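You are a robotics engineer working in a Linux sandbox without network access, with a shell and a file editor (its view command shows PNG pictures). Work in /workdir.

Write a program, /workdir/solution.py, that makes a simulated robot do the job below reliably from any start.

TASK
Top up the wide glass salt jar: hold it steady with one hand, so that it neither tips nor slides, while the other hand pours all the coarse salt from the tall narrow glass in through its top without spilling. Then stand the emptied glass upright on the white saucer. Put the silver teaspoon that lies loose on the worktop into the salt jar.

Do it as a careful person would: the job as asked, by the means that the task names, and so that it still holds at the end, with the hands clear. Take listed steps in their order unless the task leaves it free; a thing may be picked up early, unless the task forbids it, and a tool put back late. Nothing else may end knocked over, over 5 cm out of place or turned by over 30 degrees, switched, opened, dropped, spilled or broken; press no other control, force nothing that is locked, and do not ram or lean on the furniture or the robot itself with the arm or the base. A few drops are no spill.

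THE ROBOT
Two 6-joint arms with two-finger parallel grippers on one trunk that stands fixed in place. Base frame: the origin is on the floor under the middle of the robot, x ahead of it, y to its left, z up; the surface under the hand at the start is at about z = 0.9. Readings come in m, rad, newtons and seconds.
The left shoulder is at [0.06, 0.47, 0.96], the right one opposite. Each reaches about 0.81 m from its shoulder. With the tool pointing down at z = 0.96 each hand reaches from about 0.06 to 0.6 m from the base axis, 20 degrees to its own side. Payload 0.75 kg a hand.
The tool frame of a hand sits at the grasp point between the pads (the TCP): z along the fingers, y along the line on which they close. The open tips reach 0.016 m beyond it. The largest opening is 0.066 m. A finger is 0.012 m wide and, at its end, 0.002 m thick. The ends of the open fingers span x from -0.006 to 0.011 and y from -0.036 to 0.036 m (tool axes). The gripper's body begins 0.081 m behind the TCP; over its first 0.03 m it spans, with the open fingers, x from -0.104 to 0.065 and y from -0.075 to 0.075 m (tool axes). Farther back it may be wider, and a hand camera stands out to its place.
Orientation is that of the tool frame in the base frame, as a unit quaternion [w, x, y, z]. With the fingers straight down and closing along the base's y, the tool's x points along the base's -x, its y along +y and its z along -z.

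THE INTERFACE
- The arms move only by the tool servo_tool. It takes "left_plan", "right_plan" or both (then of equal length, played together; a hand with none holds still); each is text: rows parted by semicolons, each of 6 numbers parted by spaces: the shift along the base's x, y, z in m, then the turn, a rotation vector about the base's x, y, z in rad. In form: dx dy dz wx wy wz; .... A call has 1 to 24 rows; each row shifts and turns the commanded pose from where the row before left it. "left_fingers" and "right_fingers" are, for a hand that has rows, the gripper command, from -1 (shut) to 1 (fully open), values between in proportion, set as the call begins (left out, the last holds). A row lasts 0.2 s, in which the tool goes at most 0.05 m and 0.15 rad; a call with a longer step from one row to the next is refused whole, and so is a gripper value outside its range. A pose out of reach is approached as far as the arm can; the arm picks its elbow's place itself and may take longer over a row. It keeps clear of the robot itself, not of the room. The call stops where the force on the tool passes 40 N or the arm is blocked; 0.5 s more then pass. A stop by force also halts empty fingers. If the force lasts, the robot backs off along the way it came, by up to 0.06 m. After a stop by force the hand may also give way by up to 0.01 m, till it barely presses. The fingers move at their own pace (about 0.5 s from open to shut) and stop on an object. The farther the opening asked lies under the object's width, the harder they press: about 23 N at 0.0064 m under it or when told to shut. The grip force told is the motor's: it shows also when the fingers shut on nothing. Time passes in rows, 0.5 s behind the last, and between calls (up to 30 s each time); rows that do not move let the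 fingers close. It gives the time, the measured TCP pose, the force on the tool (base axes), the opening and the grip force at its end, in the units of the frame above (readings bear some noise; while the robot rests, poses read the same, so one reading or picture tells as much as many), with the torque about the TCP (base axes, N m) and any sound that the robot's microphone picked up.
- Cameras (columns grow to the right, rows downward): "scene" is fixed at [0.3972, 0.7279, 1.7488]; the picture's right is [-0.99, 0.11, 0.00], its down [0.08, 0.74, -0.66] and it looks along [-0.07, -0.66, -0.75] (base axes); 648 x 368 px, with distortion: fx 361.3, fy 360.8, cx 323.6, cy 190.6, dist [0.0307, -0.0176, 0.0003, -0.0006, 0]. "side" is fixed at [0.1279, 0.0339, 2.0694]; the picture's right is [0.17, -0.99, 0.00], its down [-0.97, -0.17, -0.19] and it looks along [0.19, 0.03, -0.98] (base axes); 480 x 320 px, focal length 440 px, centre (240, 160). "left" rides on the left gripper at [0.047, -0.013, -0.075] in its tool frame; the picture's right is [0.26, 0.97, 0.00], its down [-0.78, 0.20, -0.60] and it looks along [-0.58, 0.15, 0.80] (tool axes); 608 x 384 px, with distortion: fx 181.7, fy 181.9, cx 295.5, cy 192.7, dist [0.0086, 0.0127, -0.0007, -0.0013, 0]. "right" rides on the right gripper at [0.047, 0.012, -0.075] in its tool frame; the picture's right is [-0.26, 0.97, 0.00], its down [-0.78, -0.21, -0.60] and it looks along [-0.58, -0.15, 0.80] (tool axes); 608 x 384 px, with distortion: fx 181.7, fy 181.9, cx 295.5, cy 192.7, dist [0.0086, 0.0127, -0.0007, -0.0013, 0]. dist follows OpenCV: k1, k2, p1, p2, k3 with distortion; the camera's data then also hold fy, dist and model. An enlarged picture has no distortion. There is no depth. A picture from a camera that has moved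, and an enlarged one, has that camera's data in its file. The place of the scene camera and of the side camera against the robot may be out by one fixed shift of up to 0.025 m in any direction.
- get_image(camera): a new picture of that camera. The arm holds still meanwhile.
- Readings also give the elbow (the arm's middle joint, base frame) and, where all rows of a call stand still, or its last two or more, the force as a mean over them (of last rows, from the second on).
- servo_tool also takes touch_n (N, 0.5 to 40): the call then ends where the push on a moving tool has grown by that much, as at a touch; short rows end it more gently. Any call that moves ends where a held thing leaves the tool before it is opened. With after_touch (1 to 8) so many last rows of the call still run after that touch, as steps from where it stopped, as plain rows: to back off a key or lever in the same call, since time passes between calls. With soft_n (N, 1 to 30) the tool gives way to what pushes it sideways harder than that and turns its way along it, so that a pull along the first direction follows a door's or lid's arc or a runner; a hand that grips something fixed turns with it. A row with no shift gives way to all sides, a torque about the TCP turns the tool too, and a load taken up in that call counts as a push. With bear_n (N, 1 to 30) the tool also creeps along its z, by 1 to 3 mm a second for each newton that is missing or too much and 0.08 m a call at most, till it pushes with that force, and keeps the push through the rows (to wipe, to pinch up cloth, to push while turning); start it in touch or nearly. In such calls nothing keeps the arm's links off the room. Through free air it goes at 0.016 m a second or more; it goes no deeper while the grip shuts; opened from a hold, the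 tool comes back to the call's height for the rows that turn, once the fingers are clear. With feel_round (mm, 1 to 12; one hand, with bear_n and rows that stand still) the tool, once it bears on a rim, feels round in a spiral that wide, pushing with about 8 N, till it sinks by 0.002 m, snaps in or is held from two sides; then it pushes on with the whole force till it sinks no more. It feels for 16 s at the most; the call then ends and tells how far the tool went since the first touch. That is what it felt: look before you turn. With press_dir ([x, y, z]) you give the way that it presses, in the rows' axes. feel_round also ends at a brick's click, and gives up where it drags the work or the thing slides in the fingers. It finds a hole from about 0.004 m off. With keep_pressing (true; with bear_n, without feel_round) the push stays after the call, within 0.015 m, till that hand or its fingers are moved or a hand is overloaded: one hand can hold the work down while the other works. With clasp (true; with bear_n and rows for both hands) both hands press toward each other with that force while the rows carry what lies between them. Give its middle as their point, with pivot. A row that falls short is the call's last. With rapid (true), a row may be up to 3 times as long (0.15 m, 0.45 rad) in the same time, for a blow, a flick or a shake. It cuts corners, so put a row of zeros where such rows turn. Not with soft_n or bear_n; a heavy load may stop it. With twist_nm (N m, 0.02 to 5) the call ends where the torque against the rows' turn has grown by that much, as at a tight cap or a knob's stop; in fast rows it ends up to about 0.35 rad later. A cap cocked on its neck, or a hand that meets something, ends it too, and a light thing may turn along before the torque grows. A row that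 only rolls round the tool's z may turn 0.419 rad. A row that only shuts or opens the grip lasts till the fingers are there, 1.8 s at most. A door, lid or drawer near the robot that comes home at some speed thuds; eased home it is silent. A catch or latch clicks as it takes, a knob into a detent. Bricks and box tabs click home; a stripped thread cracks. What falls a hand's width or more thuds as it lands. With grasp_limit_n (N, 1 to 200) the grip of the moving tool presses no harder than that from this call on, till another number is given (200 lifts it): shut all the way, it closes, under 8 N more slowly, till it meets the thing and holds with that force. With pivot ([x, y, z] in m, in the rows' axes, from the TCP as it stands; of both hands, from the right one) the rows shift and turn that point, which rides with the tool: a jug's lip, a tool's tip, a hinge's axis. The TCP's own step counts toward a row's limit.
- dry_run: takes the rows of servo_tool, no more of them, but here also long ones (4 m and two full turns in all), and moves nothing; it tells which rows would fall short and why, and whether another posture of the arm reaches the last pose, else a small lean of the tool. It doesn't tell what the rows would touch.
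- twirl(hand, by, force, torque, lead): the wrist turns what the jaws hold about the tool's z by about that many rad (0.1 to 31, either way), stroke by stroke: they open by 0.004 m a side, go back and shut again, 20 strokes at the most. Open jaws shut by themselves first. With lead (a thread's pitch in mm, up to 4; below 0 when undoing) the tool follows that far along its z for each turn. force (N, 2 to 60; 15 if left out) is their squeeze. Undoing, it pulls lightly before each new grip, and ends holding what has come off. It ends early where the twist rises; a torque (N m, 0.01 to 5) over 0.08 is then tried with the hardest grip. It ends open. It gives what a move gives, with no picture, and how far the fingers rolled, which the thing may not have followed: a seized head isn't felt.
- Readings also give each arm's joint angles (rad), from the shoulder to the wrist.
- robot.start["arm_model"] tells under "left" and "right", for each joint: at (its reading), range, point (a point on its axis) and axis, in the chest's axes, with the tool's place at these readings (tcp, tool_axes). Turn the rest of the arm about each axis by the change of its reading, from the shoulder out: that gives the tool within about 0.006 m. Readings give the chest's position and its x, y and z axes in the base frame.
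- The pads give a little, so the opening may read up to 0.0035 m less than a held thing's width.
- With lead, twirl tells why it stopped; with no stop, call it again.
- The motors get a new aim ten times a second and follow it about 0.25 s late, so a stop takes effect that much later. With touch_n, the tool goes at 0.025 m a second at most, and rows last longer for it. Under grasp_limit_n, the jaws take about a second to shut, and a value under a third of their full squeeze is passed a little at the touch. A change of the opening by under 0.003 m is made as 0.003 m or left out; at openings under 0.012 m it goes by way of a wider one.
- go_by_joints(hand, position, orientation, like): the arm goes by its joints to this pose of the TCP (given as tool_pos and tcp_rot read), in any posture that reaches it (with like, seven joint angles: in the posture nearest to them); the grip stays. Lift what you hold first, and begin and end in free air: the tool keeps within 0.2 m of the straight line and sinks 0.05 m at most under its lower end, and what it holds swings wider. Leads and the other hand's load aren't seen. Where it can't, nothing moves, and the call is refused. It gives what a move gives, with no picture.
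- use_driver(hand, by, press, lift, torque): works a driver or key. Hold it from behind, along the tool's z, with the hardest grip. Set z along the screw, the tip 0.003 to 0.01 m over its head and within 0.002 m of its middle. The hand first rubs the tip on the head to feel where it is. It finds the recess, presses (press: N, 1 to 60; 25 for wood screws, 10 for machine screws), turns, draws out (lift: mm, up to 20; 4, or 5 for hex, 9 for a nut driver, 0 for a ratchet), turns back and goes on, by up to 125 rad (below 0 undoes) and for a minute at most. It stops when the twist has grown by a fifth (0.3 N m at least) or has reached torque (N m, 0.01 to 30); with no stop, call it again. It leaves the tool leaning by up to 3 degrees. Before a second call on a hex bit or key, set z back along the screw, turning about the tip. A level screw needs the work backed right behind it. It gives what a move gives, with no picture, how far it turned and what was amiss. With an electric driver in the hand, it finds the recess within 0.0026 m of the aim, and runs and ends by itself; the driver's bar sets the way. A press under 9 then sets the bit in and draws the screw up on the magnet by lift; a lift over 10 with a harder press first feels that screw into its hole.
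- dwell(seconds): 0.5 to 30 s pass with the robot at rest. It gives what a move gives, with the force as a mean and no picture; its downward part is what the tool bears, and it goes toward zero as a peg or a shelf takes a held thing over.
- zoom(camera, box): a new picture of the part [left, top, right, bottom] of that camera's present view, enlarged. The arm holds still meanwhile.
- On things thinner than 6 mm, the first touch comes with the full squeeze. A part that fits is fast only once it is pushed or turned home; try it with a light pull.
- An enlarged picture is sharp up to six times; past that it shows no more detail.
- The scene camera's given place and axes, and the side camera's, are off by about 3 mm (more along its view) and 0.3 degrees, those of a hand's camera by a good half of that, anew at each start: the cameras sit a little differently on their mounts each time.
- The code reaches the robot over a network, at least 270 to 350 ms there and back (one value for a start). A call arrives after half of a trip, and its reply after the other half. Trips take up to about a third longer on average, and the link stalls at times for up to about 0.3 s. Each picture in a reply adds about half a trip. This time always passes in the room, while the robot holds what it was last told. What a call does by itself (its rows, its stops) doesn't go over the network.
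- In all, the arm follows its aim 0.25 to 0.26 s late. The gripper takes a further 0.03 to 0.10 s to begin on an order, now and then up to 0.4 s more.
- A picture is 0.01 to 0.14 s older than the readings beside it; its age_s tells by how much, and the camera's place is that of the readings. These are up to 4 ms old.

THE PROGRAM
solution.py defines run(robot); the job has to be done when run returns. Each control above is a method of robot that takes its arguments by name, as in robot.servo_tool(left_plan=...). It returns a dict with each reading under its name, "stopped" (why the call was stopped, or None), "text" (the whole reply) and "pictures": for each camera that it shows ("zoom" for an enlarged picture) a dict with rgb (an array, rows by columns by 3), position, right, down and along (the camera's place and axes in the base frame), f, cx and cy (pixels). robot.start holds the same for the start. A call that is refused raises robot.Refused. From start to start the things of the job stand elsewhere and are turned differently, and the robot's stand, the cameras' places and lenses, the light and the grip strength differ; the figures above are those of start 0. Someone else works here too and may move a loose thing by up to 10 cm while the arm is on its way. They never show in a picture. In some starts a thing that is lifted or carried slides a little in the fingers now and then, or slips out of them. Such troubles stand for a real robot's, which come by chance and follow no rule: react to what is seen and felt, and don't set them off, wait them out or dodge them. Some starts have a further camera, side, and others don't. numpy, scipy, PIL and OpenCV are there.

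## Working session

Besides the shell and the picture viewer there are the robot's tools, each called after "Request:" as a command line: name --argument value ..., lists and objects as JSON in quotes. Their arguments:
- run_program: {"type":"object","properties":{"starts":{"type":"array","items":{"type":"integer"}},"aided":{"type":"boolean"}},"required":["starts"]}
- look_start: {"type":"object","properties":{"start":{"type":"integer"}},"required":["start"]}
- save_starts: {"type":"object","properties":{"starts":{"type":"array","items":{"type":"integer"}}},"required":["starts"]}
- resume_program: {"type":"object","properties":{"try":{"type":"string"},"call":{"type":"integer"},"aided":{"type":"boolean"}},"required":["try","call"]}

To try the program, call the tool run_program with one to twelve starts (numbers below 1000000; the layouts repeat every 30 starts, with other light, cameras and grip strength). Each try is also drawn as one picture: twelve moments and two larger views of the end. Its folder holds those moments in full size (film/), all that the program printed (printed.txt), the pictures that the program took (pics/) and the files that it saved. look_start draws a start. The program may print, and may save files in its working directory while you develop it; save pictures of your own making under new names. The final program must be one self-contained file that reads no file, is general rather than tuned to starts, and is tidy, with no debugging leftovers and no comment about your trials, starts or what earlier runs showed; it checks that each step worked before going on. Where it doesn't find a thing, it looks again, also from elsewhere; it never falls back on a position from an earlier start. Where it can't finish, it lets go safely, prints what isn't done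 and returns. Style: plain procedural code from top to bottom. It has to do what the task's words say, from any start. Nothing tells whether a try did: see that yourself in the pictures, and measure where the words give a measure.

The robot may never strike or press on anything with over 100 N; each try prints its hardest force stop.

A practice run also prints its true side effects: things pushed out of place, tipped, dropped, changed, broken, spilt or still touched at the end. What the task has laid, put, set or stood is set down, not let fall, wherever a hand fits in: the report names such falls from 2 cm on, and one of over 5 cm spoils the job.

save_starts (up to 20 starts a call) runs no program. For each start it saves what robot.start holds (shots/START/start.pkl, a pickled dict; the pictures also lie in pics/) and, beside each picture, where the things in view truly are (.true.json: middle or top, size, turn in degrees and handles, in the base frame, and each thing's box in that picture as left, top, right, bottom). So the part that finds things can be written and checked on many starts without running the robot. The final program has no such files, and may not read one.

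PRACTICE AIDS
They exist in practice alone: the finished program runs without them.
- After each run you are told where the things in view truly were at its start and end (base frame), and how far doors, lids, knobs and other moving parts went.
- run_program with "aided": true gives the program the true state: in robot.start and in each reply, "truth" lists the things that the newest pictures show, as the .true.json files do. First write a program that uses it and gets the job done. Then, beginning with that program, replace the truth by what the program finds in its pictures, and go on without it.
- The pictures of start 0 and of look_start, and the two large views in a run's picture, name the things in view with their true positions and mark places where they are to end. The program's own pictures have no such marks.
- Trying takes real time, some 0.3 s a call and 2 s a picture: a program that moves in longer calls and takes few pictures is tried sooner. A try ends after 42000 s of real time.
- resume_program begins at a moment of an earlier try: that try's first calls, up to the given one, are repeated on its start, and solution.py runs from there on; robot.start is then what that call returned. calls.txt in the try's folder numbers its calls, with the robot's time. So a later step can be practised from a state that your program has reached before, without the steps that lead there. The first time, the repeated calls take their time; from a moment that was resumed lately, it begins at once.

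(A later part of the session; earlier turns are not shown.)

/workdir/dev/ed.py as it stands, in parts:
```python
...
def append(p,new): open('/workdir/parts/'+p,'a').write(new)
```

Request:
run_program --starts '[212,213,214,215,216,217,218,219,220,221,222,223]' --aided false

```text
start 212: the program ran to its end; ended at 531 s after 217 calls; force stops 0; side effects: none; picture: runs/040_start212/film.png
truly, at the start (base frame, m): salt jar middle [0.517, 0.174, 0.959], turned 51.0 degrees; beer glass middle [0.602, -0.208, 0.963], turned -125.0 degrees; saucer middle [0.372, -0.179, 0.907], turned 149.0 degrees; long teaspoon middle [0.373, 0.292, 0.904], turned 113.0 degrees; washer spin speed button middle [0.25, 0.478, 0.776], slid to -0.0 (shut 0.0, open 0.002); washer extra rinse button middle [0.25, 0.512, 0.776], slid to -0.0 (shut 0.0, open 0.002); washer temperature button middle [0.25, 0.546, 0.776], slid to -0.0 (shut 0.0, open 0.002); washer start button middle [0.25, 0.384, 0.776], slid to -0.0 (shut 0.0, open 0.002); washer programme dial middle [0.242, 0.641, 0.793], turned to 0.0 degrees (shut 0.0, open 270.0)
truly, at the end (base frame, m): salt jar middle [0.516, 0.171, 0.959], turned 56.0 degrees; beer glass middle [0.374, -0.182, 0.969], turned -125.0 degrees; saucer middle [0.372, -0.179, 0.907], turned 149.0 degrees; long teaspoon middle [0.52, 0.171, 0.97], turned 112.0 degrees; dishwasher delay button middle [0.288, -0.224, 0.783], slid to -0.0 (shut 0.0, open 0.002); dishwasher half load button middle [0.288, -0.261, 0.783], slid to -0.0 (shut 0.0, open 0.002); dishwasher eco button middle [0.288, 0.069, 0.783], slid to -0.0 (shut 0.0, open 0.002); dishwasher auto button middle [0.288, 0.037, 0.783], slid to -0.0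 (shut 0.0, open 0.002); dishwasher quick button middle [0.288, -0.027, 0.783], slid to -0.0 (shut 0.0, open 0.002); dishwasher intensive button middle [0.288, 0.005, 0.783], slid to -0.0 (shut 0.0, open 0.002)
truly, parts that move: washer spin speed button slides from 0 (shut) to 2 (open) mm: -0 at the start, -0 to -0 on the way, -0 at the end; washer extra rinse button slides from 0 (shut) to 2 (open) mm: -0 at the start, -0 to -0 on the way, -0 at the end; washer temperature button slides from 0 (shut) to 2 (open) mm: -0 at the start, -0 to -0 on the way, -0 at the end; washer start button slides from 0 (shut) to 2 (open) mm: -0 at the start, -0 to -0 on the way, -0 at the end; washer programme dial turns from 0 (shut) to 270 (open) degrees: 0 at the start, 0 to 0 on the way, 0 at the end; dishwasher eco button slides from 0 (shut) to 2 (open) mm: -0 at the start, -0 to -0 on the way, -0 at the end; dishwasher intensive button slides from 0 (shut) to 2 (open) mm: -0 at the start, -0 to -0 on the way, -0 at the end; dishwasher quick button slides from 0 (shut) to 2 (open) mm: -0 at the start, -0 to -0 on the way, -0 at the end
Done: the salt is in the jar, the glass on the saucer and the teaspoon in the jar.

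start 213: the program ran to its end; ended at 522 s after 212 calls; force stops 0; side effects: none; picture: runs/040_start213/film.png
truly, at the start (base frame, m): salt jar middle [0.382, 0.118, 0.959], turned -2.0 degrees; beer glass middle [0.381, -0.045, 0.963], turned -117.0 degrees; saucer middle [0.347, -0.324, 0.907], turned -19.0 degrees; long teaspoon middle [0.397, 0.32, 0.904], turned 96.0 degrees; oven function knob middle [0.262, -0.573, 0.8], turned to 0.0 degrees (shut 0.0, open 180.0); oven temperature knob middle [0.262, -0.643, 0.8], turned to 0.0 degrees (shut 0.0, open 275.0); saucepan middle [0.451, -0.752, 0.967], turned 75.0 degrees; dishwasher start button middle [0.238, -0.309, 0.783], slid to -0.0 (shut 0.0, open 0.002); slotted turner middle [0.635, -0.425, 0.951], turned -49.0 degrees; washer programme dial middle [0.192, 0.691, 0.793], turned to 0.0 degrees (shut 0.0, open 270.0); front left ring knob middle [0.262, -0.723, 0.8], turned to 0.0 degrees (shut 0.0, open 240.0)
truly, at the end (base frame, m): salt jar middle [0.382, 0.118, 0.959], turned -2.0 degrees; beer glass middle [0.348, -0.324, 0.969], turned -165.0 degrees; saucer middle [0.347, -0.324, 0.907], turned -19.0 degrees; long teaspoon middle [0.392, 0.115, 0.965], turned 75.0 degrees; dishwasher power button middle [0.238, 0.163, 0.783], slid to -0.0 (shut 0.0, open 0.002); dishwasher eco button middle [0.238, 0.119, 0.783], slid to -0.0 (shut 0.0, open 0.002); dishwasher half load button middle [0.238, -0.211, 0.783], slid to -0.0 (shut 0.0, open 0.002); dishwasher delay button middle [0.238, -0.174, 0.783], slid to -0.0 (shut 0.0, open 0.002); dishwasher auto button middle [0.238, 0.087, 0.783], slid to -0.0 (shut 0.0, open 0.002); dishwasher start button middle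 [0.238, -0.309, 0.783], slid to -0.0 (shut 0.0, open 0.002); dishwasher intensive button middle [0.238, 0.055, 0.783], slid to -0.0 (shut 0.0, open 0.002); dishwasher quick button middle [0.238, 0.023, 0.783], slid to -0.0 (shut 0.0, open 0.002)
truly, parts that move: oven function knob turns from 0 (shut) to 180 (open) degrees: 0 at the start, 0 to 0 on the way, 0 at the end; oven temperature knob turns from 0 (shut) to 275 (open) degrees: 0 at the start, 0 to 0 on the way, 0 at the end; dishwasher start button slides from 0 (shut) to 2 (open) mm: -0 at the start, -0 to -0 on the way, -0 at the end; washer programme dial turns from 0 (shut) to 270 (open) degrees: 0 at the start, 0 to 0 on the way, 0 at the end; front left ring knob turns from 0 (shut) to 240 (open) degrees: 0 at the start, 0 to 0 on the way, 0 at the end; tongs arm turns from 0 (shut) to 18 (open) degrees: 0.2 at the start, 0.2 to 0.2 on the way, 0.2 at the end; dishwasher auto button slides from 0 (shut) to 2 (open) mm: -0 at the start, -0 to -0 on the way, -0 at the end; dishwasher intensive button slides from 0 (shut) to 2 (open) mm: -0 at the start, -0 to -0 on the way, -0 at the end
Done: the salt is in the jar, the glass on the saucer and the teaspoon in the jar.

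start 214: the program ran to its end; ended at 549 s after 216 calls; force stops 0; side effects: none; picture: runs/040_start214/film.png
truly, at the start (base frame, m): salt jar middle [0.502, 0.134, 0.959], turned 162.0 degrees; beer glass middle [0.421, -0.073, 0.963], turned 97.0 degrees; saucer middle [0.292, -0.313, 0.907], turned -78.0 degrees; long teaspoon middle [0.325, 0.274, 0.904], turned -136.0 degrees; dishwasher start button middle [0.238, -0.359, 0.783], slid to -0.0 (shut 0.0, open 0.002); washer programme dial middle [0.192, 0.641, 0.793], turned to 0.0 degrees (shut 0.0, open 270.0); slotted turner middle [0.635, -0.475, 0.951], turned -49.0 degrees; saucepan middle [0.451, -0.802, 0.967], turned 75.0 degrees
truly, at the end (base frame, m): salt jar middle [0.504, 0.126, 0.959], turned 171.0 degrees; beer glass middle [0.294, -0.315, 0.969], turned 60.0 degrees; saucer middle [0.292, -0.313, 0.907], turned -78.0 degrees; long teaspoon middle [0.503, 0.127, 0.972], turned 171.0 degrees; dishwasher delay button middle [0.238, -0.224, 0.783], slid to -0.0 (shut 0.0, open 0.002); dishwasher half load button middle [0.238, -0.261, 0.783], slid to -0.0 (shut 0.0, open 0.002); dishwasher power button middle [0.238, 0.113, 0.783], slid to -0.0 (shut 0.0, open 0.002); dishwasher start button middle [0.238, -0.359, 0.783], slid to -0.0 (shut 0.0, open 0.002); dishwasher eco button middle [0.238, 0.069, 0.783], slid to -0.0 (shut 0.0, open 0.002); dishwasher auto button middle [0.238, 0.037, 0.783], slid to -0.0 (shut 0.0, open 0.002); dishwasher quick button middle [0.238, -0.027, 0.783], slid to -0.0 (shut 0.0, open 0.002); dishwasher intensive button middle [0.238, 0.005, 0.783], slid to -0.0 (shut 0.0, open 0.002)
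truly, parts that move: dishwasher start button slides from 0 (shut) to 2 (open) mm: -0 at the start, -0 to -0 on the way, -0 at the end; washer programme dial turns from 0 (shut) to 270 (open) degrees: 0 at the start, 0 to 0 on the way, 0 at the end; dishwasher eco button slides from 0 (shut) to 2 (open) mm: -0 at the start, -0 to -0 on the way, -0 at the end; dishwasher power button slides from 0 (shut) to 2 (open) mm: -0 at the start, -0 to -0 on the way, -0 at the end; dishwasher auto button slides from 0 (shut) to 2 (open) mm: -0 at the start, -0 to -0 on the way, -0 at the end; dishwasher intensive button slides from 0 (shut) to 2 (open) mm: -0 at the start, -0 to -0 on the way, -0 at the end; dishwasher quick button slides from 0 (shut) to 2 (open) mm: -0 at the start, -0 to -0 on the way, -0 at the end; dishwasher delay button slides from 0 (shut) to 2 (open) mm: -0 at the start, -0 to -0 on the way, -0 at the end
Done: the salt is in the jar, the glass on the saucer and the teaspoon in the jar.

start 215: the program ran to its end; ended at 594 s after 265 calls; force stops 0; side effects: none; picture: runs/040_start215/film.png
truly, at the start (base frame, m): salt jar middle [0.297, -0.048, 0.959], turned 171.0 degrees; beer glass middle [0.544, -0.068, 0.963], turned -98.0 degrees; saucer middle [0.414, -0.292, 0.907], turned 95.0 degrees; long teaspoon middle [0.508, 0.163, 0.904], turned -20.0 degrees; washer spin speed button middle [0.2, 0.478, 0.776], slid to -0.0 (shut 0.0, open 0.002); washer start button middle [0.2, 0.384, 0.776], slid to -0.0 (shut 0.0, open 0.002); washer programme dial middle [0.192, 0.641, 0.793], turned to 0.0 degrees (shut 0.0, open 270.0); slotted turner middle [0.635, -0.475, 0.951], turned -49.0 degrees; saucepan middle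 [0.451, -0.802, 0.967], turned 75.0 degrees
truly, at the end (base frame, m): salt jar middle [0.298, -0.054, 0.959], turned 177.0 degrees; beer glass middle [0.415, -0.291, 0.969], turned 133.0 degrees; saucer middle [0.414, -0.292, 0.907], turned 95.0 degrees; long teaspoon middle [0.311, -0.058, 0.977], turned 104.0 degrees; dishwasher delay button middle [0.238, -0.224, 0.783], slid to -0.0 (shut 0.0, open 0.002); dishwasher power button middle [0.238, 0.113, 0.783], slid to -0.0 (shut 0.0, open 0.002); dishwasher eco button middle [0.238, 0.069, 0.783], slid to -0.0 (shut 0.0, open 0.002); washer start button middle [0.2, 0.384, 0.776], slid to -0.0 (shut 0.0, open 0.002); dishwasher auto button middle [0.238, 0.037, 0.783], slid to -0.0 (shut 0.0, open 0.002); dishwasher quick button middle [0.238, -0.027, 0.783], slid to -0.0 (shut 0.0, open 0.002); dishwasher intensive button middle [0.238, 0.005, 0.783], slid to -0.0 (shut 0.0, open 0.002); washer spin speed button middle [0.2, 0.478, 0.776], slid to -0.0 (shut 0.0, open 0.002)
truly, parts that move: washer spin speed button slides from 0 (shut) to 2 (open) mm: -0 at the start, -0 to -0 on the way, -0 at the end; washer start button slides from 0 (shut) to 2 (open) mm: -0 at the start, -0 to -0 on the way, -0 at the end; washer programme dial turns from 0 (shut) to 270 (open) degrees: 0 at the start, 0 to 0 on the way, 0 at the end; dishwasher eco button slides from 0 (shut) to 2 (open) mm: -0 at the start, -0 to -0 on the way, -0 at the end; dishwasher auto button slides from 0 (shut) to 2 (open) mm: -0 at the start, -0 to -0 on the way, -0 at the end; dishwasher power button slides from 0 (shut) to 2 (open) mm: -0 at the start, -0 to -0 on the way, -0 at the end; dishwasher intensive button slides from 0 (shut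) to 2 (open) mm: -0 at the start, -0 to -0 on the way, -0 at the end; dishwasher quick button slides from 0 (shut) to 2 (open) mm: -0 at the start, -0 to -0 on the way, -0 at the end
Done: the salt is in the jar, the glass on the saucer and the teaspoon in the jar.

start 216: the program ran to its end; ended at 737 s after 297 calls; force stops 0; side effects: none; picture: runs/040_start216/film.png
truly, at the start (base frame, m): salt jar middle [0.507, -0.005, 0.959], turned 42.0 degrees; beer glass middle [0.462, -0.197, 0.963], turned 94.0 degrees; saucer middle [0.304, -0.178, 0.907], turned -142.0 degrees; long teaspoon middle [0.293, 0.157, 0.904], turned -17.0 degrees; washer programme dial middle [0.192, 0.641, 0.793], turned to 0.0 degrees (shut 0.0, open 270.0); slotted turner middle [0.635, -0.475, 0.951], turned -49.0 degrees; saucepan middle [0.451, -0.802, 0.967], turned 75.0 degrees
truly, at the end (base frame, m): salt jar middle [0.509, -0.005, 0.959], turned 43.0 degrees; beer glass middle [0.31, -0.179, 0.969], turned 104.0 degrees; saucer middle [0.304, -0.178, 0.907], turned -142.0 degrees; long teaspoon middle [0.293, 0.157, 0.904], turned -17.0 degrees; dishwasher delay button middle [0.238, -0.224, 0.783], slid to -0.0 (shut 0.0, open 0.002); dishwasher half load button middle [0.238, -0.261, 0.783], slid to -0.0 (shut 0.0, open 0.002); dishwasher power button middle [0.238, 0.113, 0.783], slid to -0.0 (shut 0.0, open 0.002); dishwasher eco button middle [0.238, 0.069, 0.783], slid to -0.0 (shut 0.0, open 0.002); dishwasher auto button middle [0.238, 0.037, 0.783], slid to -0.0 (shut 0.0, open 0.002); dishwasher quick button middle [0.238, -0.027, 0.783], slid to -0.0 (shut 0.0, open 0.002); dishwasher intensive button middle [0.238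, 0.005, 0.783], slid to -0.0 (shut 0.0, open 0.002)
truly, parts that move: washer programme dial turns from 0 (shut) to 270 (open) degrees: 0 at the start, 0 to 0 on the way, 0 at the end; dishwasher eco button slides from 0 (shut) to 2 (open) mm: -0 at the start, -0 to -0 on the way, -0 at the end; dishwasher power button slides from 0 (shut) to 2 (open) mm: -0 at the start, -0 to -0 on the way, -0 at the end; dishwasher auto button slides from 0 (shut) to 2 (open) mm: -0 at the start, -0 to -0 on the way, -0 at the end; dishwasher intensive button slides from 0 (shut) to 2 (open) mm: -0 at the start, -0 to -0 on the way, -0 at the end; dishwasher quick button slides from 0 (shut) to 2 (open) mm: -0 at the start, -0 to -0 on the way, -0 at the end; tongs arm turns from 0 (shut) to 18 (open) degrees: 0.2 at the start, 0.2 to 0.2 on the way, 0.2 at the end; washer start button slides from 0 (shut) to 2 (open) mm: -0 at the start, -0 to -0 on the way, -0 at the end
Not done: stand the glass on the saucer; put the teaspoon into the jar; see the teaspoon come to rest

start 217: the program ran to its end; ended at 487 s after 206 calls; force stops 0; side effects: none; picture: runs/040_start217/film.png
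truly, at the start (base frame, m): salt jar middle [0.448, 0.017, 0.959], turned -178.0 degrees; beer glass middle [0.635, -0.185, 0.963], turned 15.0 degrees; saucer middle [0.436, -0.414, 0.907], turned -151.0 degrees; long teaspoon middle [0.435, 0.293, 0.904], turned 84.0 degrees; washer extra rinse button middle [0.25, 0.462, 0.776], slid to -0.0 (shut 0.0, open 0.002); washer temperature button middle [0.25, 0.496, 0.776], slid to -0.0 (shut 0.0, open 0.002); washer spin speed button middle [0.25, 0.428, 0.776], slid to -0.0 (shut 0.0, open 0.002); washer programme dial middle [0.242, 0.59, 0.793], turned to 0.0 degrees (shut 0.0, open 270.0); washer start button middle [0.25, 0.333, 0.776], slid to -0.0 (shut 0.0, open 0.002)
truly, at the end (base frame, m): salt jar middle [0.449, 0.012, 0.959], turned -172.0 degrees; beer glass middle [0.438, -0.417, 0.969], turned -31.0 degrees; saucer middle [0.436, -0.414, 0.907], turned -151.0 degrees; long teaspoon middle [0.452, 0.009, 0.981], turned 132.0 degrees; dishwasher quick button middle [0.288, -0.077, 0.783], slid to -0.0 (shut 0.0, open 0.002); dishwasher power button middle [0.288, 0.063, 0.783], slid to -0.0 (shut 0.0, open 0.002); dishwasher intensive button middle [0.288, -0.045, 0.783], slid to -0.0 (shut 0.0, open 0.002); dishwasher eco button middle [0.288, 0.019, 0.783], slid to -0.0 (shut 0.0, open 0.002); dishwasher auto button middle [0.288, -0.013, 0.783], slid to -0.0 (shut 0.0, open 0.002)
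truly, parts that move: washer extra rinse button slides from 0 (shut) to 2 (open) mm: -0 at the start, -0 to -0 on the way, -0 at the end; washer temperature button slides from 0 (shut) to 2 (open) mm: -0 at the start, -0 to -0 on the way, -0 at the end; washer spin speed button slides from 0 (shut) to 2 (open) mm: -0 at the start, -0 to -0 on the way, -0 at the end; washer programme dial turns from 0 (shut) to 270 (open) degrees: 0 at the start, 0 to 0 on the way, 0 at the end; washer start button slides from 0 (shut) to 2 (open) mm: -0 at the start, -0 to -0 on the way, -0 at the end; dishwasher power button slides from 0 (shut) to 2 (open) mm: -0 at the start, -0 to -0 on the way, -0 at the end; dishwasher eco button slides from 0 (shut) to 2 (open) mm: -0 at the start, -0 to -0 on the way, -0 at the end; dishwasher auto button slides from 0 (shut) to 2 (open) mm: -0 at the start, -0 to -0 on the way, -0 at the end
Done: the salt is in the jar, the glass on the saucer and the teaspoon in the jar.

start 218: the program ran to its end; ended at 583 s after 271 calls; force stops 0; side effects: none; picture: runs/040_start218/film.png
truly, at the start (base frame, m): salt jar middle [0.29, -0.038, 0.959], turned 62.0 degrees; beer glass middle [0.571, -0.082, 0.963], turned -111.0 degrees; saucer middle [0.403, -0.299, 0.907], turned 117.0 degrees; long teaspoon middle [0.424, 0.35, 0.904], turned -122.0 degrees; washer programme dial middle [0.192, 0.641, 0.793], turned to 0.0 degrees (shut 0.0, open 270.0); slotted turner middle [0.635, -0.475, 0.951], turned -49.0 degrees; saucepan middle [0.451, -0.802, 0.967], turned 75.0 degrees
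truly, at the end (base frame, m): salt jar middle [0.293, -0.041, 0.959], turned 66.0 degrees; beer glass middle [0.405, -0.299, 0.969], turned -145.0 degrees; saucer middle [0.403, -0.299, 0.907], turned 117.0 degrees; long teaspoon middle [0.303, -0.042, 0.984], turned 148.0 degrees; dishwasher delay button middle [0.238, -0.224, 0.783], slid to -0.0 (shut 0.0, open 0.002); dishwasher power button middle [0.238, 0.113, 0.783], slid to -0.0 (shut 0.0, open 0.002); dishwasher eco button middle [0.238, 0.069, 0.783], slid to -0.0 (shut 0.0, open 0.002); dishwasher auto button middle [0.238, 0.037, 0.783], slid to -0.0 (shut 0.0, open 0.002); dishwasher quick button middle [0.238, -0.027, 0.783], slid to -0.0 (shut 0.0, open 0.002); dishwasher intensive button middle [0.238, 0.005, 0.783], slid to -0.0 (shut 0.0, open 0.002)
truly, parts that move: washer programme dial turns from 0 (shut) to 270 (open) degrees: 0 at the start, 0 to 0 on the way, 0 at the end; tongs arm turns from 0 (shut) to 18 (open) degrees: 0.2 at the start, 0.2 to 0.2 on the way, 0.2 at the end; washer start button slides from 0 (shut) to 2 (open) mm: -0 at the start, -0 to -0 on the way, -0 at the end; washer spin speed button slides from 0 (shut) to 2 (open) mm: -0 at the start, -0 to -0 on the way, -0 at the end; washer extra rinse button slides from 0 (shut) to 2 (open) mm: -0 at the start, -0 to -0 on the way, -0 at the end; washer temperature button slides from 0 (shut) to 2 (open) mm: -0 at the start, -0 to -0 on the way, -0 at the end; dishwasher start button slides from 0 (shut) to 2 (open) mm: -0 at the start, -0 to -0 on the way, -0 at the end; dishwasher half load button slides from 0 (shut) to 2 (open) mm: -0 at the start, -0 to -0 on the way, -0 at the end
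Done: the salt is in the jar, the glass on the saucer and the teaspoon in the jar.

start 219: the program ran to its end; ended at 514 s after 206 calls; force stops 0; side effects: none; picture: runs/040_start219/film.png
truly, at the start (base frame, m): salt jar middle [0.344, 0.096, 0.959], turned 112.0 degrees; beer glass middle [0.521, -0.083, 0.963], turned 149.0 degrees; saucer middle [0.345, -0.104, 0.907], turned -116.0 degrees; long teaspoon middle [0.481, 0.252, 0.904], turned -40.0 degrees; dishwasher start button middle [0.238, -0.359, 0.783], slid to -0.0 (shut 0.0, open 0.002); washer programme dial middle [0.192, 0.641, 0.793], turned to 0.0 degrees (shut 0.0, open 270.0); slotted turner middle [0.635, -0.475, 0.951], turned -49.0 degrees; dishwasher half load button middle [0.238, -0.261, 0.783], slid to -0.0 (shut 0.0, open 0.002); saucepan middle [0.451, -0.802, 0.967], turned 75.0 degrees
truly, at the end (base frame, m): salt jar middle [0.345, 0.094, 0.959], turned 114.0 degrees; beer glass middle [0.35, -0.104, 0.969], turned 150.0 degrees; saucer middle [0.345, -0.104, 0.907], turned -116.0 degrees; long teaspoon middle [0.349, 0.094, 0.967], turned 94.0 degrees; dishwasher delay button middle [0.238, -0.224, 0.783], slid to -0.0 (shut 0.0, open 0.002); dishwasher half load button middle [0.238, -0.261, 0.783], slid to -0.0 (shut 0.0, open 0.002); dishwasher power button middle [0.238, 0.113, 0.783], slid to -0.0 (shut 0.0, open 0.002); dishwasher eco button middle [0.238, 0.069, 0.783], slid to -0.0 (shut 0.0, open 0.002); dishwasher start button middle [0.238, -0.359, 0.783], slid to -0.0 (shut 0.0, open 0.002); dishwasher auto button middle [0.238, 0.037, 0.783], slid to -0.0 (shut 0.0, open 0.002); dishwasher quick button middle [0.238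, -0.027, 0.783], slid to -0.0 (shut 0.0, open 0.002); dishwasher intensive button middle [0.238, 0.005, 0.783], slid to -0.0 (shut 0.0, open 0.002)
truly, parts that move: dishwasher start button slides from 0 (shut) to 2 (open) mm: -0 at the start, -0 to -0 on the way, -0 at the end; washer programme dial turns from 0 (shut) to 270 (open) degrees: 0 at the start, 0 to 0 on the way, 0 at the end; dishwasher half load button slides from 0 (shut) to 2 (open) mm: -0 at the start, -0 to -0 on the way, -0 at the end; dishwasher eco button slides from 0 (shut) to 2 (open) mm: -0 at the start, -0 to -0 on the way, -0 at the end; dishwasher power button slides from 0 (shut) to 2 (open) mm: -0 at the start, -0 to -0 on the way, -0 at the end; dishwasher auto button slides from 0 (shut) to 2 (open) mm: -0 at the start, -0 to -0 on the way, -0 at the end; dishwasher intensive button slides from 0 (shut) to 2 (open) mm: -0 at the start, -0 to -0 on the way, -0 at the end; dishwasher quick button slides from 0 (shut) to 2 (open) mm: -0 at the start, -0 to -0 on the way, -0 at the end
Done: the salt is in the jar, the glass on the saucer and the teaspoon in the jar.

start 220: the program ran to its end; ended at 502 s after 210 calls; force stops 0; side effects: none; picture: runs/040_start220/film.png
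truly, at the start (base frame, m): salt jar middle [0.399, 0.035, 0.959], turned 154.0 degrees; beer glass middle [0.566, -0.137, 0.963], turned 65.0 degrees; saucer middle [0.353, -0.211, 0.907], turned 32.0 degrees; long teaspoon middle [0.395, 0.203, 0.904], turned -93.0 degrees; washer extra rinse button middle [0.25, 0.462, 0.776], slid to -0.0 (shut 0.0, open 0.002); washer temperature button middle [0.25, 0.496, 0.776], slid to -0.0 (shut 0.0, open 0.002); washer spin speed button middle [0.25, 0.428, 0.776], slid to -0.0 (shut 0.0, open 0.002); washer programme dial middle [0.242, 0.59, 0.793], turned to 0.0 degrees (shut 0.0, open 270.0); washer start button middle [0.25, 0.333, 0.776], slid to -0.0 (shut 0.0, open 0.002)
truly, at the end (base frame, m): salt jar middle [0.398, 0.031, 0.959], turned 158.0 degrees; beer glass middle [0.352, -0.21, 0.969], turned 38.0 degrees; saucer middle [0.353, -0.211, 0.907], turned 32.0 degrees; long teaspoon middle [0.404, 0.031, 0.982], turned 150.0 degrees; washer start button middle [0.25, 0.333, 0.776], slid to -0.0 (shut 0.0, open 0.002); dishwasher quick button middle [0.288, -0.077, 0.783], slid to -0.0 (shut 0.0, open 0.002); dishwasher power button middle [0.288, 0.063, 0.783], slid to -0.0 (shut 0.0, open 0.002); dishwasher intensive button middle [0.288, -0.045, 0.783], slid to -0.0 (shut 0.0, open 0.002); dishwasher eco button middle [0.288, 0.019, 0.783], slid to -0.0 (shut 0.0, open 0.002); dishwasher auto button middle [0.288, -0.013, 0.783], slid to -0.0 (shut 0.0, open 0.002)
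truly, parts that move: washer extra rinse button slides from 0 (shut) to 2 (open) mm: -0 at the start, -0 to -0 on the way, -0 at the end; washer temperature button slides from 0 (shut) to 2 (open) mm: -0 at the start, -0 to -0 on the way, -0 at the end; washer spin speed button slides from 0 (shut) to 2 (open) mm: -0 at the start, -0 to -0 on the way, -0 at the end; washer programme dial turns from 0 (shut) to 270 (open) degrees: 0 at the start, 0 to 0 on the way, 0 at the end; washer start button slides from 0 (shut) to 2 (open) mm: -0 at the start, -0 to -0 on the way, -0 at the end; dishwasher power button slides from 0 (shut) to 2 (open) mm: -0 at the start, -0 to -0 on the way, -0 at the end; dishwasher eco button slides from 0 (shut) to 2 (open) mm: -0 at the start, -0 to -0 on the way, -0 at the end; dishwasher auto button slides from 0 (shut) to 2 (open) mm: -0 at the start, -0 to -0 on the way, -0 at the end
Done: the salt is in the jar, the glass on the saucer and the teaspoon in the jar.

start 221: the program ran to its end; ended at 492 s after 204 calls; force stops 0; side effects: none; picture: runs/040_start221/film.png
truly, at the start (base frame, m): salt jar middle [0.376, 0.145, 0.959], turned -36.0 degrees; beer glass middle [0.535, -0.156, 0.963], turned -61.0 degrees; saucer middle [0.296, -0.073, 0.907], turned 118.0 degrees; long teaspoon middle [0.423, 0.389, 0.904], turned -91.0 degrees; saucepan middle [0.451, -0.752, 0.967], turned 75.0 degrees; slotted turner middle [0.635, -0.425, 0.951], turned -49.0 degrees; washer programme dial middle [0.192, 0.691, 0.793], turned to 0.0 degrees (shut 0.0, open 270.0)
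truly, at the end (base frame, m): salt jar middle [0.376, 0.144, 0.959], turned -35.0 degrees; beer glass middle [0.299, -0.073, 0.969], turned -38.0 degrees; saucer middle [0.296, -0.073, 0.907], turned 118.0 degrees; long teaspoon middle [0.38, 0.143, 0.978], turned -151.0 degrees; dishwasher half load button middle [0.238, -0.211, 0.783], slid to -0.0 (shut 0.0, open 0.002); dishwasher power button middle [0.238, 0.163, 0.783], slid to -0.0 (shut 0.0, open 0.002); dishwasher delay button middle [0.238, -0.174, 0.783], slid to -0.0 (shut 0.0, open 0.002); dishwasher eco button middle [0.238, 0.119, 0.783], slid to -0.0 (shut 0.0, open 0.002); dishwasher auto button middle [0.238, 0.087, 0.783], slid to -0.0 (shut 0.0, open 0.002); dishwasher intensive button middle [0.238, 0.055, 0.783], slid to -0.0 (shut 0.0, open 0.002); dishwasher quick button middle [0.238, 0.023, 0.783], slid to -0.0 (shut 0.0, open 0.002)
truly, parts that move: washer programme dial turns from 0 (shut) to 270 (open) degrees: 0 at the start, 0 to 0 on the way, 0 at the end; tongs arm turns from 0 (shut) to 18 (open) degrees: 0.2 at the start, 0.2 to 0.2 on the way, 0.2 at the end; washer start button slides from 0 (shut) to 2 (open) mm: -0 at the start, -0 to -0 on the way, -0 at the end; washer spin speed button slides from 0 (shut) to 2 (open) mm: -0 at the start, -0 to -0 on the way, -0 at the end; dishwasher power button slides from 0 (shut) to 2 (open) mm: -0 at the start, -0 to -0 on the way, -0 at the end; washer extra rinse button slides from 0 (shut) to 2 (open) mm: -0 at the start, -0 to -0 on the way, -0 at the end; dishwasher eco button slides from 0 (shut) to 2 (open) mm: -0 at the start, -0 to -0 on the way, -0 at the end; washer temperature button slides from 0 (shut) to 2 (open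) mm: -0 at the start, -0 to -0 on the way, -0 at the end
Done: the salt is in the jar, the glass on the saucer and the teaspoon in the jar.

start 222: the program ran to its end; ended at 501 s after 203 calls; force stops 0; side effects: none; picture: runs/040_start222/film.png
truly, at the start (base frame, m): salt jar middle [0.34, 0.073, 0.959], turned -158.0 degrees; beer glass middle [0.481, -0.187, 0.963], turned -97.0 degrees; saucer middle [0.344, -0.179, 0.907], turned -167.0 degrees; long teaspoon middle [0.393, 0.422, 0.904], turned -56.0 degrees; saucepan middle [0.451, -0.752, 0.967], turned 75.0 degrees; slotted turner middle [0.635, -0.425, 0.951], turned -49.0 degrees; washer programme dial middle [0.192, 0.691, 0.793], turned to 0.0 degrees (shut 0.0, open 270.0)
truly, at the end (base frame, m): salt jar middle [0.341, 0.074, 0.959], turned -158.0 degrees; beer glass middle [0.347, -0.179, 0.969], turned -82.0 degrees; saucer middle [0.344, -0.179, 0.907], turned -167.0 degrees; long teaspoon middle [0.342, 0.066, 0.975], turned 77.0 degrees; dishwasher power button middle [0.238, 0.163, 0.783], slid to -0.0 (shut 0.0, open 0.002); dishwasher half load button middle [0.238, -0.211, 0.783], slid to -0.0 (shut 0.0, open 0.002); dishwasher delay button middle [0.238, -0.174, 0.783], slid to -0.0 (shut 0.0, open 0.002); dishwasher eco button middle [0.238, 0.119, 0.783], slid to -0.0 (shut 0.0, open 0.002); dishwasher auto button middle [0.238, 0.087, 0.783], slid to -0.0 (shut 0.0, open 0.002); dishwasher intensive button middle [0.238, 0.055, 0.783], slid to -0.0 (shut 0.0, open 0.002); dishwasher quick button middle [0.238, 0.023, 0.783], slid to -0.0 (shut 0.0, open 0.002)
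truly, parts that move: washer programme dial turns from 0 (shut) to 270 (open) degrees: 0 at the start, 0 to 0 on the way, 0 at the end; tongs arm turns from 0 (shut) to 18 (open) degrees: 0.2 at the start, 0.2 to 0.2 on the way, 0.2 at the end; washer start button slides from 0 (shut) to 2 (open) mm: -0 at the start, -0 to -0 on the way, -0 at the end; washer spin speed button slides from 0 (shut) to 2 (open) mm: -0 at the start, -0 to -0 on the way, -0 at the end; washer extra rinse button slides from 0 (shut) to 2 (open) mm: -0 at the start, -0 to -0 on the way, -0 at the end; washer temperature button slides from 0 (shut) to 2 (open) mm: -0 at the start, -0 to -0 on the way, -0 at the end; hood visor slides from 0 (shut) to 150 (open) mm: 0 at the start, 0 to 0 on the way, 0 at the end; tongs lock ring slides from 0 (shut) to 6 (open) mm: 0 at the start, 0 to 0 on the way, 0 at the end
Done: the salt is in the jar, the glass on the saucer and the teaspoon in the jar.

start 223: the program ran to its end; ended at 508 s after 210 calls; force stops 0; side effects: none; picture: runs/040_start223/film.png
truly, at the start (base frame, m): salt jar middle [0.393, 0.009, 0.959], turned -170.0 degrees; beer glass middle [0.588, -0.254, 0.963], turned 84.0 degrees; saucer middle [0.388, -0.363, 0.907], turned 114.0 degrees; long teaspoon middle [0.495, 0.273, 0.904], turned -164.0 degrees; washer spin speed button middle [0.25, 0.478, 0.776], slid to -0.0 (shut 0.0, open 0.002); washer extra rinse button middle [0.25, 0.512, 0.776], slid to -0.0 (shut 0.0, open 0.002); washer temperature button middle [0.25, 0.546, 0.776], slid to -0.0 (shut 0.0, open 0.002); washer start button middle [0.25, 0.384, 0.776], slid to -0.0 (shut 0.0, open 0.002); washer programme dial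 middle [0.242, 0.641, 0.793], turned to 0.0 degrees (shut 0.0, open 270.0)
truly, at the end (base frame, m): salt jar middle [0.394, 0.008, 0.959], turned -169.0 degrees; beer glass middle [0.39, -0.363, 0.969], turned 57.0 degrees; saucer middle [0.388, -0.363, 0.907], turned 114.0 degrees; long teaspoon middle [0.394, 0.008, 0.966], turned 101.0 degrees; dishwasher delay button middle [0.288, -0.224, 0.783], slid to -0.0 (shut 0.0, open 0.002); dishwasher half load button middle [0.288, -0.261, 0.783], slid to -0.0 (shut 0.0, open 0.002); dishwasher power button middle [0.288, 0.113, 0.783], slid to -0.0 (shut 0.0, open 0.002); dishwasher eco button middle [0.288, 0.069, 0.783], slid to -0.0 (shut 0.0, open 0.002); dishwasher auto button middle [0.288, 0.037, 0.783], slid to -0.0 (shut 0.0, open 0.002); dishwasher quick button middle [0.288, -0.027, 0.783], slid to -0.0 (shut 0.0, open 0.002); dishwasher intensive button middle [0.288, 0.005, 0.783], slid to -0.0 (shut 0.0, open 0.002)
truly, parts that move: washer spin speed button slides from 0 (shut) to 2 (open) mm: -0 at the start, -0 to -0 on the way, -0 at the end; washer extra rinse button slides from 0 (shut) to 2 (open) mm: -0 at the start, -0 to -0 on the way, -0 at the end; washer temperature button slides from 0 (shut) to 2 (open) mm: -0 at the start, -0 to -0 on the way, -0 at the end; washer start button slides from 0 (shut) to 2 (open) mm: -0 at the start, -0 to -0 on the way, -0 at the end; washer programme dial turns from 0 (shut) to 270 (open) degrees: 0 at the start, 0 to 0 on the way, 0 at the end; dishwasher eco button slides from 0 (shut) to 2 (open) mm: -0 at the start, -0 to -0 on the way, -0 at the end; dishwasher power button slides from 0 (shut) to 2 (open) mm: -0 at the start, -0 to -0 on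 the way, -0 at the end; dishwasher auto button slides from 0 (shut) to 2 (open) mm: -0 at the start, -0 to -0 on the way, -0 at the end
Done: the salt is in the jar, the glass on the saucer and the teaspoon in the jar.
```

```bash
cd /workdir; sed -n '105,300p' runs/040_start216/calls.txt | awk '{printf "%s:%s:%s ", $1,int($2),substr($4,1,3)}'; echo; ls runs/040_start216/pics | grep png | sort -n | tail -175 | sed 's/.png//' | tr '\n' ' '
```

```text
105:267:ser 106:269:ser 107:269:get 108:272:ser 109:273:ser 110:275:ser 111:275:get 112:278:ser 113:278:get 114:282:ser 115:283:get 116:286:ser 117:286:get 118:290:ser 119:291:get 120:295:ser 121:295:get 122:299:ser 123:299:get 124:304:ser 125:304:get 126:309:ser 127:310:get 128:316:ser 129:316:get 130:321:ser 131:322:get 132:328:ser 133:332:ser 134:332:get 135:339:ser 136:340:get 137:346:ser 138:347:get 139:351:ser 140:351:get 141:359:ser 142:364:ser 143:365:ser 144:367:ser 145:373:ser 146:378:ser 147:378:get 148:378:zoo 149:379:zoo 150:380:ser 151:381:get 152:386:ser 153:386:get 154:390:ser 155:390:get 156:394:ser 157:394:get 158:398:ser 159:399:get 160:403:ser 161:403:get 162:405:get 163:406:get 164:406:zoo 165:407:zoo 166:409:ser 167:411:ser 168:412:ser 169:413:ser 170:414:ser 171:415:ser 172:416:ser 173:416:get 174:417:get 175:417:zoo 176:418:zoo 177:420:ser 178:422:ser 179:423:get 180:426:ser 181:426:get 182:427:get 183:427:get 184:427:zoo 185:428:zoo 186:432:ser 187:433:get 188:433:zoo 189:434:zoo 190:436:ser 191:439:ser 192:439:get 193:440:zoo 194:440:zoo 195:444:ser 196:444:get 197:445:get 198:445:zoo 199:445:zoo 200:450:ser 201:450:get 202:451:zoo 203:451:zoo 204:454:ser 205:459:ser 206:464:ser 207:464:get 208:465:zoo 209:465:zoo 210:469:ser 211:474:ser 212:474:get 213:478:ser 214:479:get 215:483:ser 216:483:get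 217:488:ser 218:488:get 219:492:ser 220:496:ser 221:496:get 222:502:ser 223:507:ser 224:508:get 225:513:ser 226:517:ser 227:521:ser 228:525:ser 229:525:get 230:529:ser 231:530:get 232:534:ser 233:534:get 234:539:ser 235:539:get 236:543:ser 237:547:ser 238:547:get 239:553:ser 240:558:ser 241:559:get 242:564:ser 243:568:ser 244:569:zoo 245:569:zoo 246:570:zoo 247:570:zoo 248:570:zoo 249:571:zoo 250:601:get 251:602:get 252:602:zoo 253:603:zoo 254:603:get 255:604:get 256:604:zoo 257:605:zoo 258:610:ser 259:610:get 260:614:ser 261:614:get 262:618:ser 263:618:get 264:623:ser 265:623:get 266:628:ser 267:631:ser 268:632:get 269:637:ser 270:643:ser 271:643:get 272:648:ser 273:652:ser 274:658:ser 275:658:get 276:662:ser 277:662:get 278:666:ser 279:666:get 280:671:ser 281:671:get 282:675:ser 283:679:ser 284:679:get 285:685:ser 286:690:ser 287:691:get 288:696:ser 289:700:ser 290:700:zoo 291:701:zoo 292:701:zoo 293:702:zoo 294:702:zoo 295:703:zoo 296:734:ser 297:737:ser 
000_left 000_right 000_scene 000_side 004_left 007_left 011_left 015_left 019_left 022_left 024_left 027_left 029_left 034_left 039_left 046_right 049_right 053_right 057_right 061_right 063_right 066_right 068_right 071_right 075_right 079_right 083_zoom 084_zoom 085_zoom 086_zoom 087_zoom 088_zoom 092_right 093_zoom 094_zoom 096_left 097_right 098_zoom 099_zoom 103_right 104_zoom 105_zoom 107_left 108_right 109_zoom 110_zoom 115_right 116_zoom 117_zoom 120_right 123_right 129_left 130_zoom 131_zoom 134_left 139_left 141_right 143_right 145_right 148_right 150_right 152_right 154_right 157_right 159_right 161_right 165_right 167_right 170_right 172_right 180_left 181_zoom 182_zoom 184_right 187_right 189_right 191_right 193_right 195_right 196_left 197_right 198_zoom 200_zoom 208_left 209_right 210_zoom 211_zoom 214_right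 216_right 217_left 218_right 219_zoom 220_zoom 223_left 224_zoom 225_zoom 228_right 229_zoom 230_zoom 232_left 233_right 234_zoom 235_zoom 237_left 238_zoom 240_zoom 244_right 245_zoom 246_zoom 249_left 252_left 254_left 256_left 259_left 263_left 268_right 271_right 273_right 275_right 278_right 282_right 285_zoom 286_zoom 287_zoom 288_zoom 289_zoom 290_zoom 291_left 293_right 294_zoom 295_zoom 296_left 297_right 298_zoom 299_zoom 301_left 303_left 305_left 307_left 310_left 314_left 318_right 320_right 322_right 324_right 328_right 331_right 334_zoom 335_zoom 336_zoom 337_zoom 338_zoom 339_zoom 
```

View /workdir/runs/040_start216/film.png

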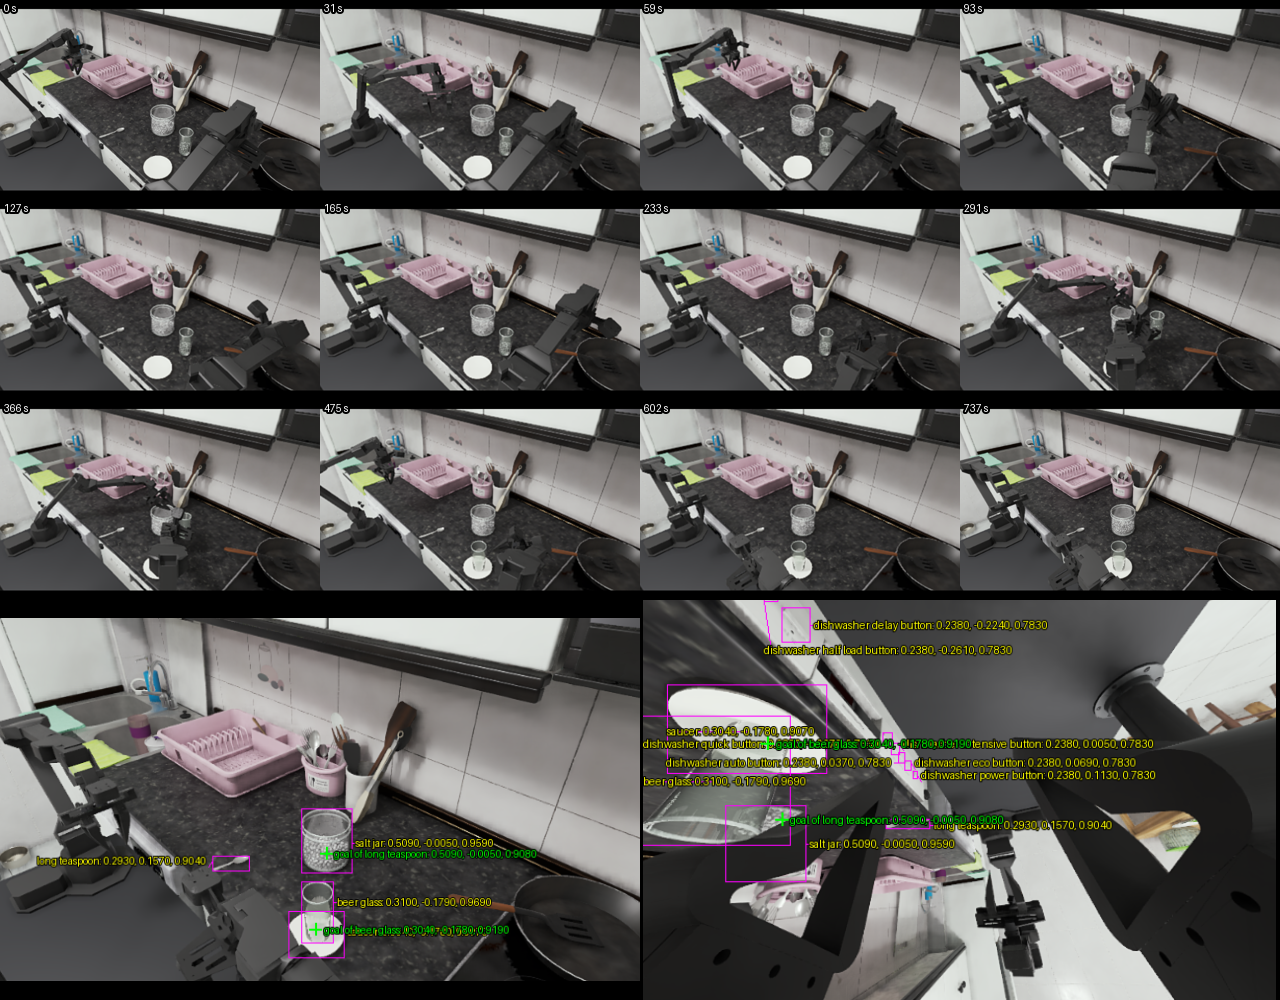

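```bash
cd /workdir; python3 - <<'E'
import cv2,numpy as np
P='runs/040_start216/pics/'
ims=[cv2.imread(P+n+'.png') for n in ('209_right','214_right','216_right','228_right')]
for i,n in zip(ims,('209','214','216','228')): cv2.putText(i,n,(4,22),0,0.8,(0,255,255),2)
cv2.imwrite('v/m1.png',np.vstack([np.hstack(ims[:2]),np.hstack(ims[2:])]))
E
cat runs/040_start216/pics/214_right.json; ls runs/*/log.pkl | wc -l; du -sh runs; df -h /workdir | tail -1
```

```text
{"position": [0.1701, -0.1059, 0.9958], "right": [0.467, 0.852, 0.2363], "down": [-0.2327, -0.1394, 0.9625], "along": [0.853, -0.5045, 0.1332], "f": 181.7, "cx": 295.5, "cy": 192.7, "fy": 181.9, "dist": [0.0086, 0.0127, -0.0007, -0.0013, 0], "model": "radial", "age_s": 0.041}99
8.9G	runs
/dev/vda        252G   11G   71G  14% /
```

View /workdir/v/m1.png

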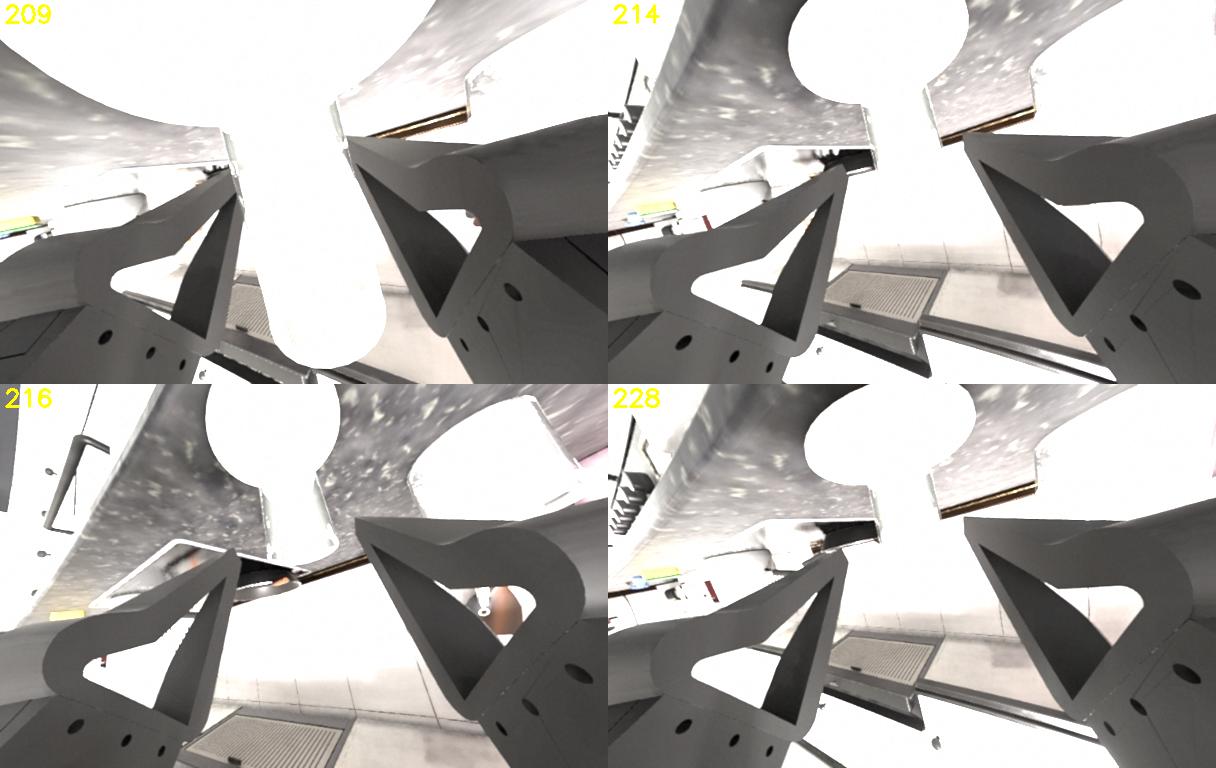

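```bash
cd /workdir; python3 - <<'E'
import cv2,numpy as np,glob
P='runs/040_start216/pics/'
names=['000_right','046_right','061_right','103_right','120_right','123_right','148_right','165_right','184_right','187_right','189_right','191_right','193_right','195_right','218_right','180_left']
ims=[cv2.resize(cv2.imread(P+n+'.png'),(380,240),interpolation=cv2.INTER_AREA) for n in names]
for i,n in zip(ims,names): cv2.putText(i,n,(4,22),0,0.7,(0,0,255),2)
cv2.imwrite('v/m1.png',np.vstack([np.hstack(ims[i:i+4]) for i in range(0,16,4)]))
out=[]
for run in sorted(glob.glob('runs/0[34]*')):
    r={}
    for h in ('right','left'):
        F=sorted(glob.glob(run+'/pics/*%s.png'%h))
        if len(F)<15: continue
        v=[(cv2.imread(f)[::4,::4].min(-1)>250).mean() for f in F]
        r[h]=(np.median(v),np.max(v))
    if len(r)==2: out.append((max(r['right'][1],r['left'][1]),run[5:],' '.join('%s %.2f/%.2f'%(h[0],*r[h]) for h in r)))
out.sort(reverse=True)
print(len(out))
for o in out[:16]: print(o[1],o[2])
E
```

```text
74
040_start216 r 0.31/0.50 l 0.00/0.00
037_start136 r 0.00/0.04 l 0.04/0.15
034_start136 r 0.00/0.04 l 0.04/0.15
033_start115 r 0.00/0.00 l 0.01/0.15
031_start115 r 0.00/0.00 l 0.01/0.15
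034_start125 r 0.00/0.05 l 0.01/0.12
034_start143 r 0.00/0.00 l 0.01/0.07
031_start119 r 0.00/0.00 l 0.00/0.07
040_start213 r 0.00/0.06 l 0.00/0.01
031_start116 r 0.00/0.03 l 0.00/0.06
037_start169 r 0.00/0.06 l 0.00/0.00
030_start57 r 0.00/0.06 l 0.00/0.00
034_start129 r 0.01/0.06 l 0.00/0.00
033_start132 r 0.00/0.06 l 0.00/0.04
030_start63 r 0.00/0.06 l 0.00/0.00
030_start66 r 0.00/0.05 l 0.00/0.01
```

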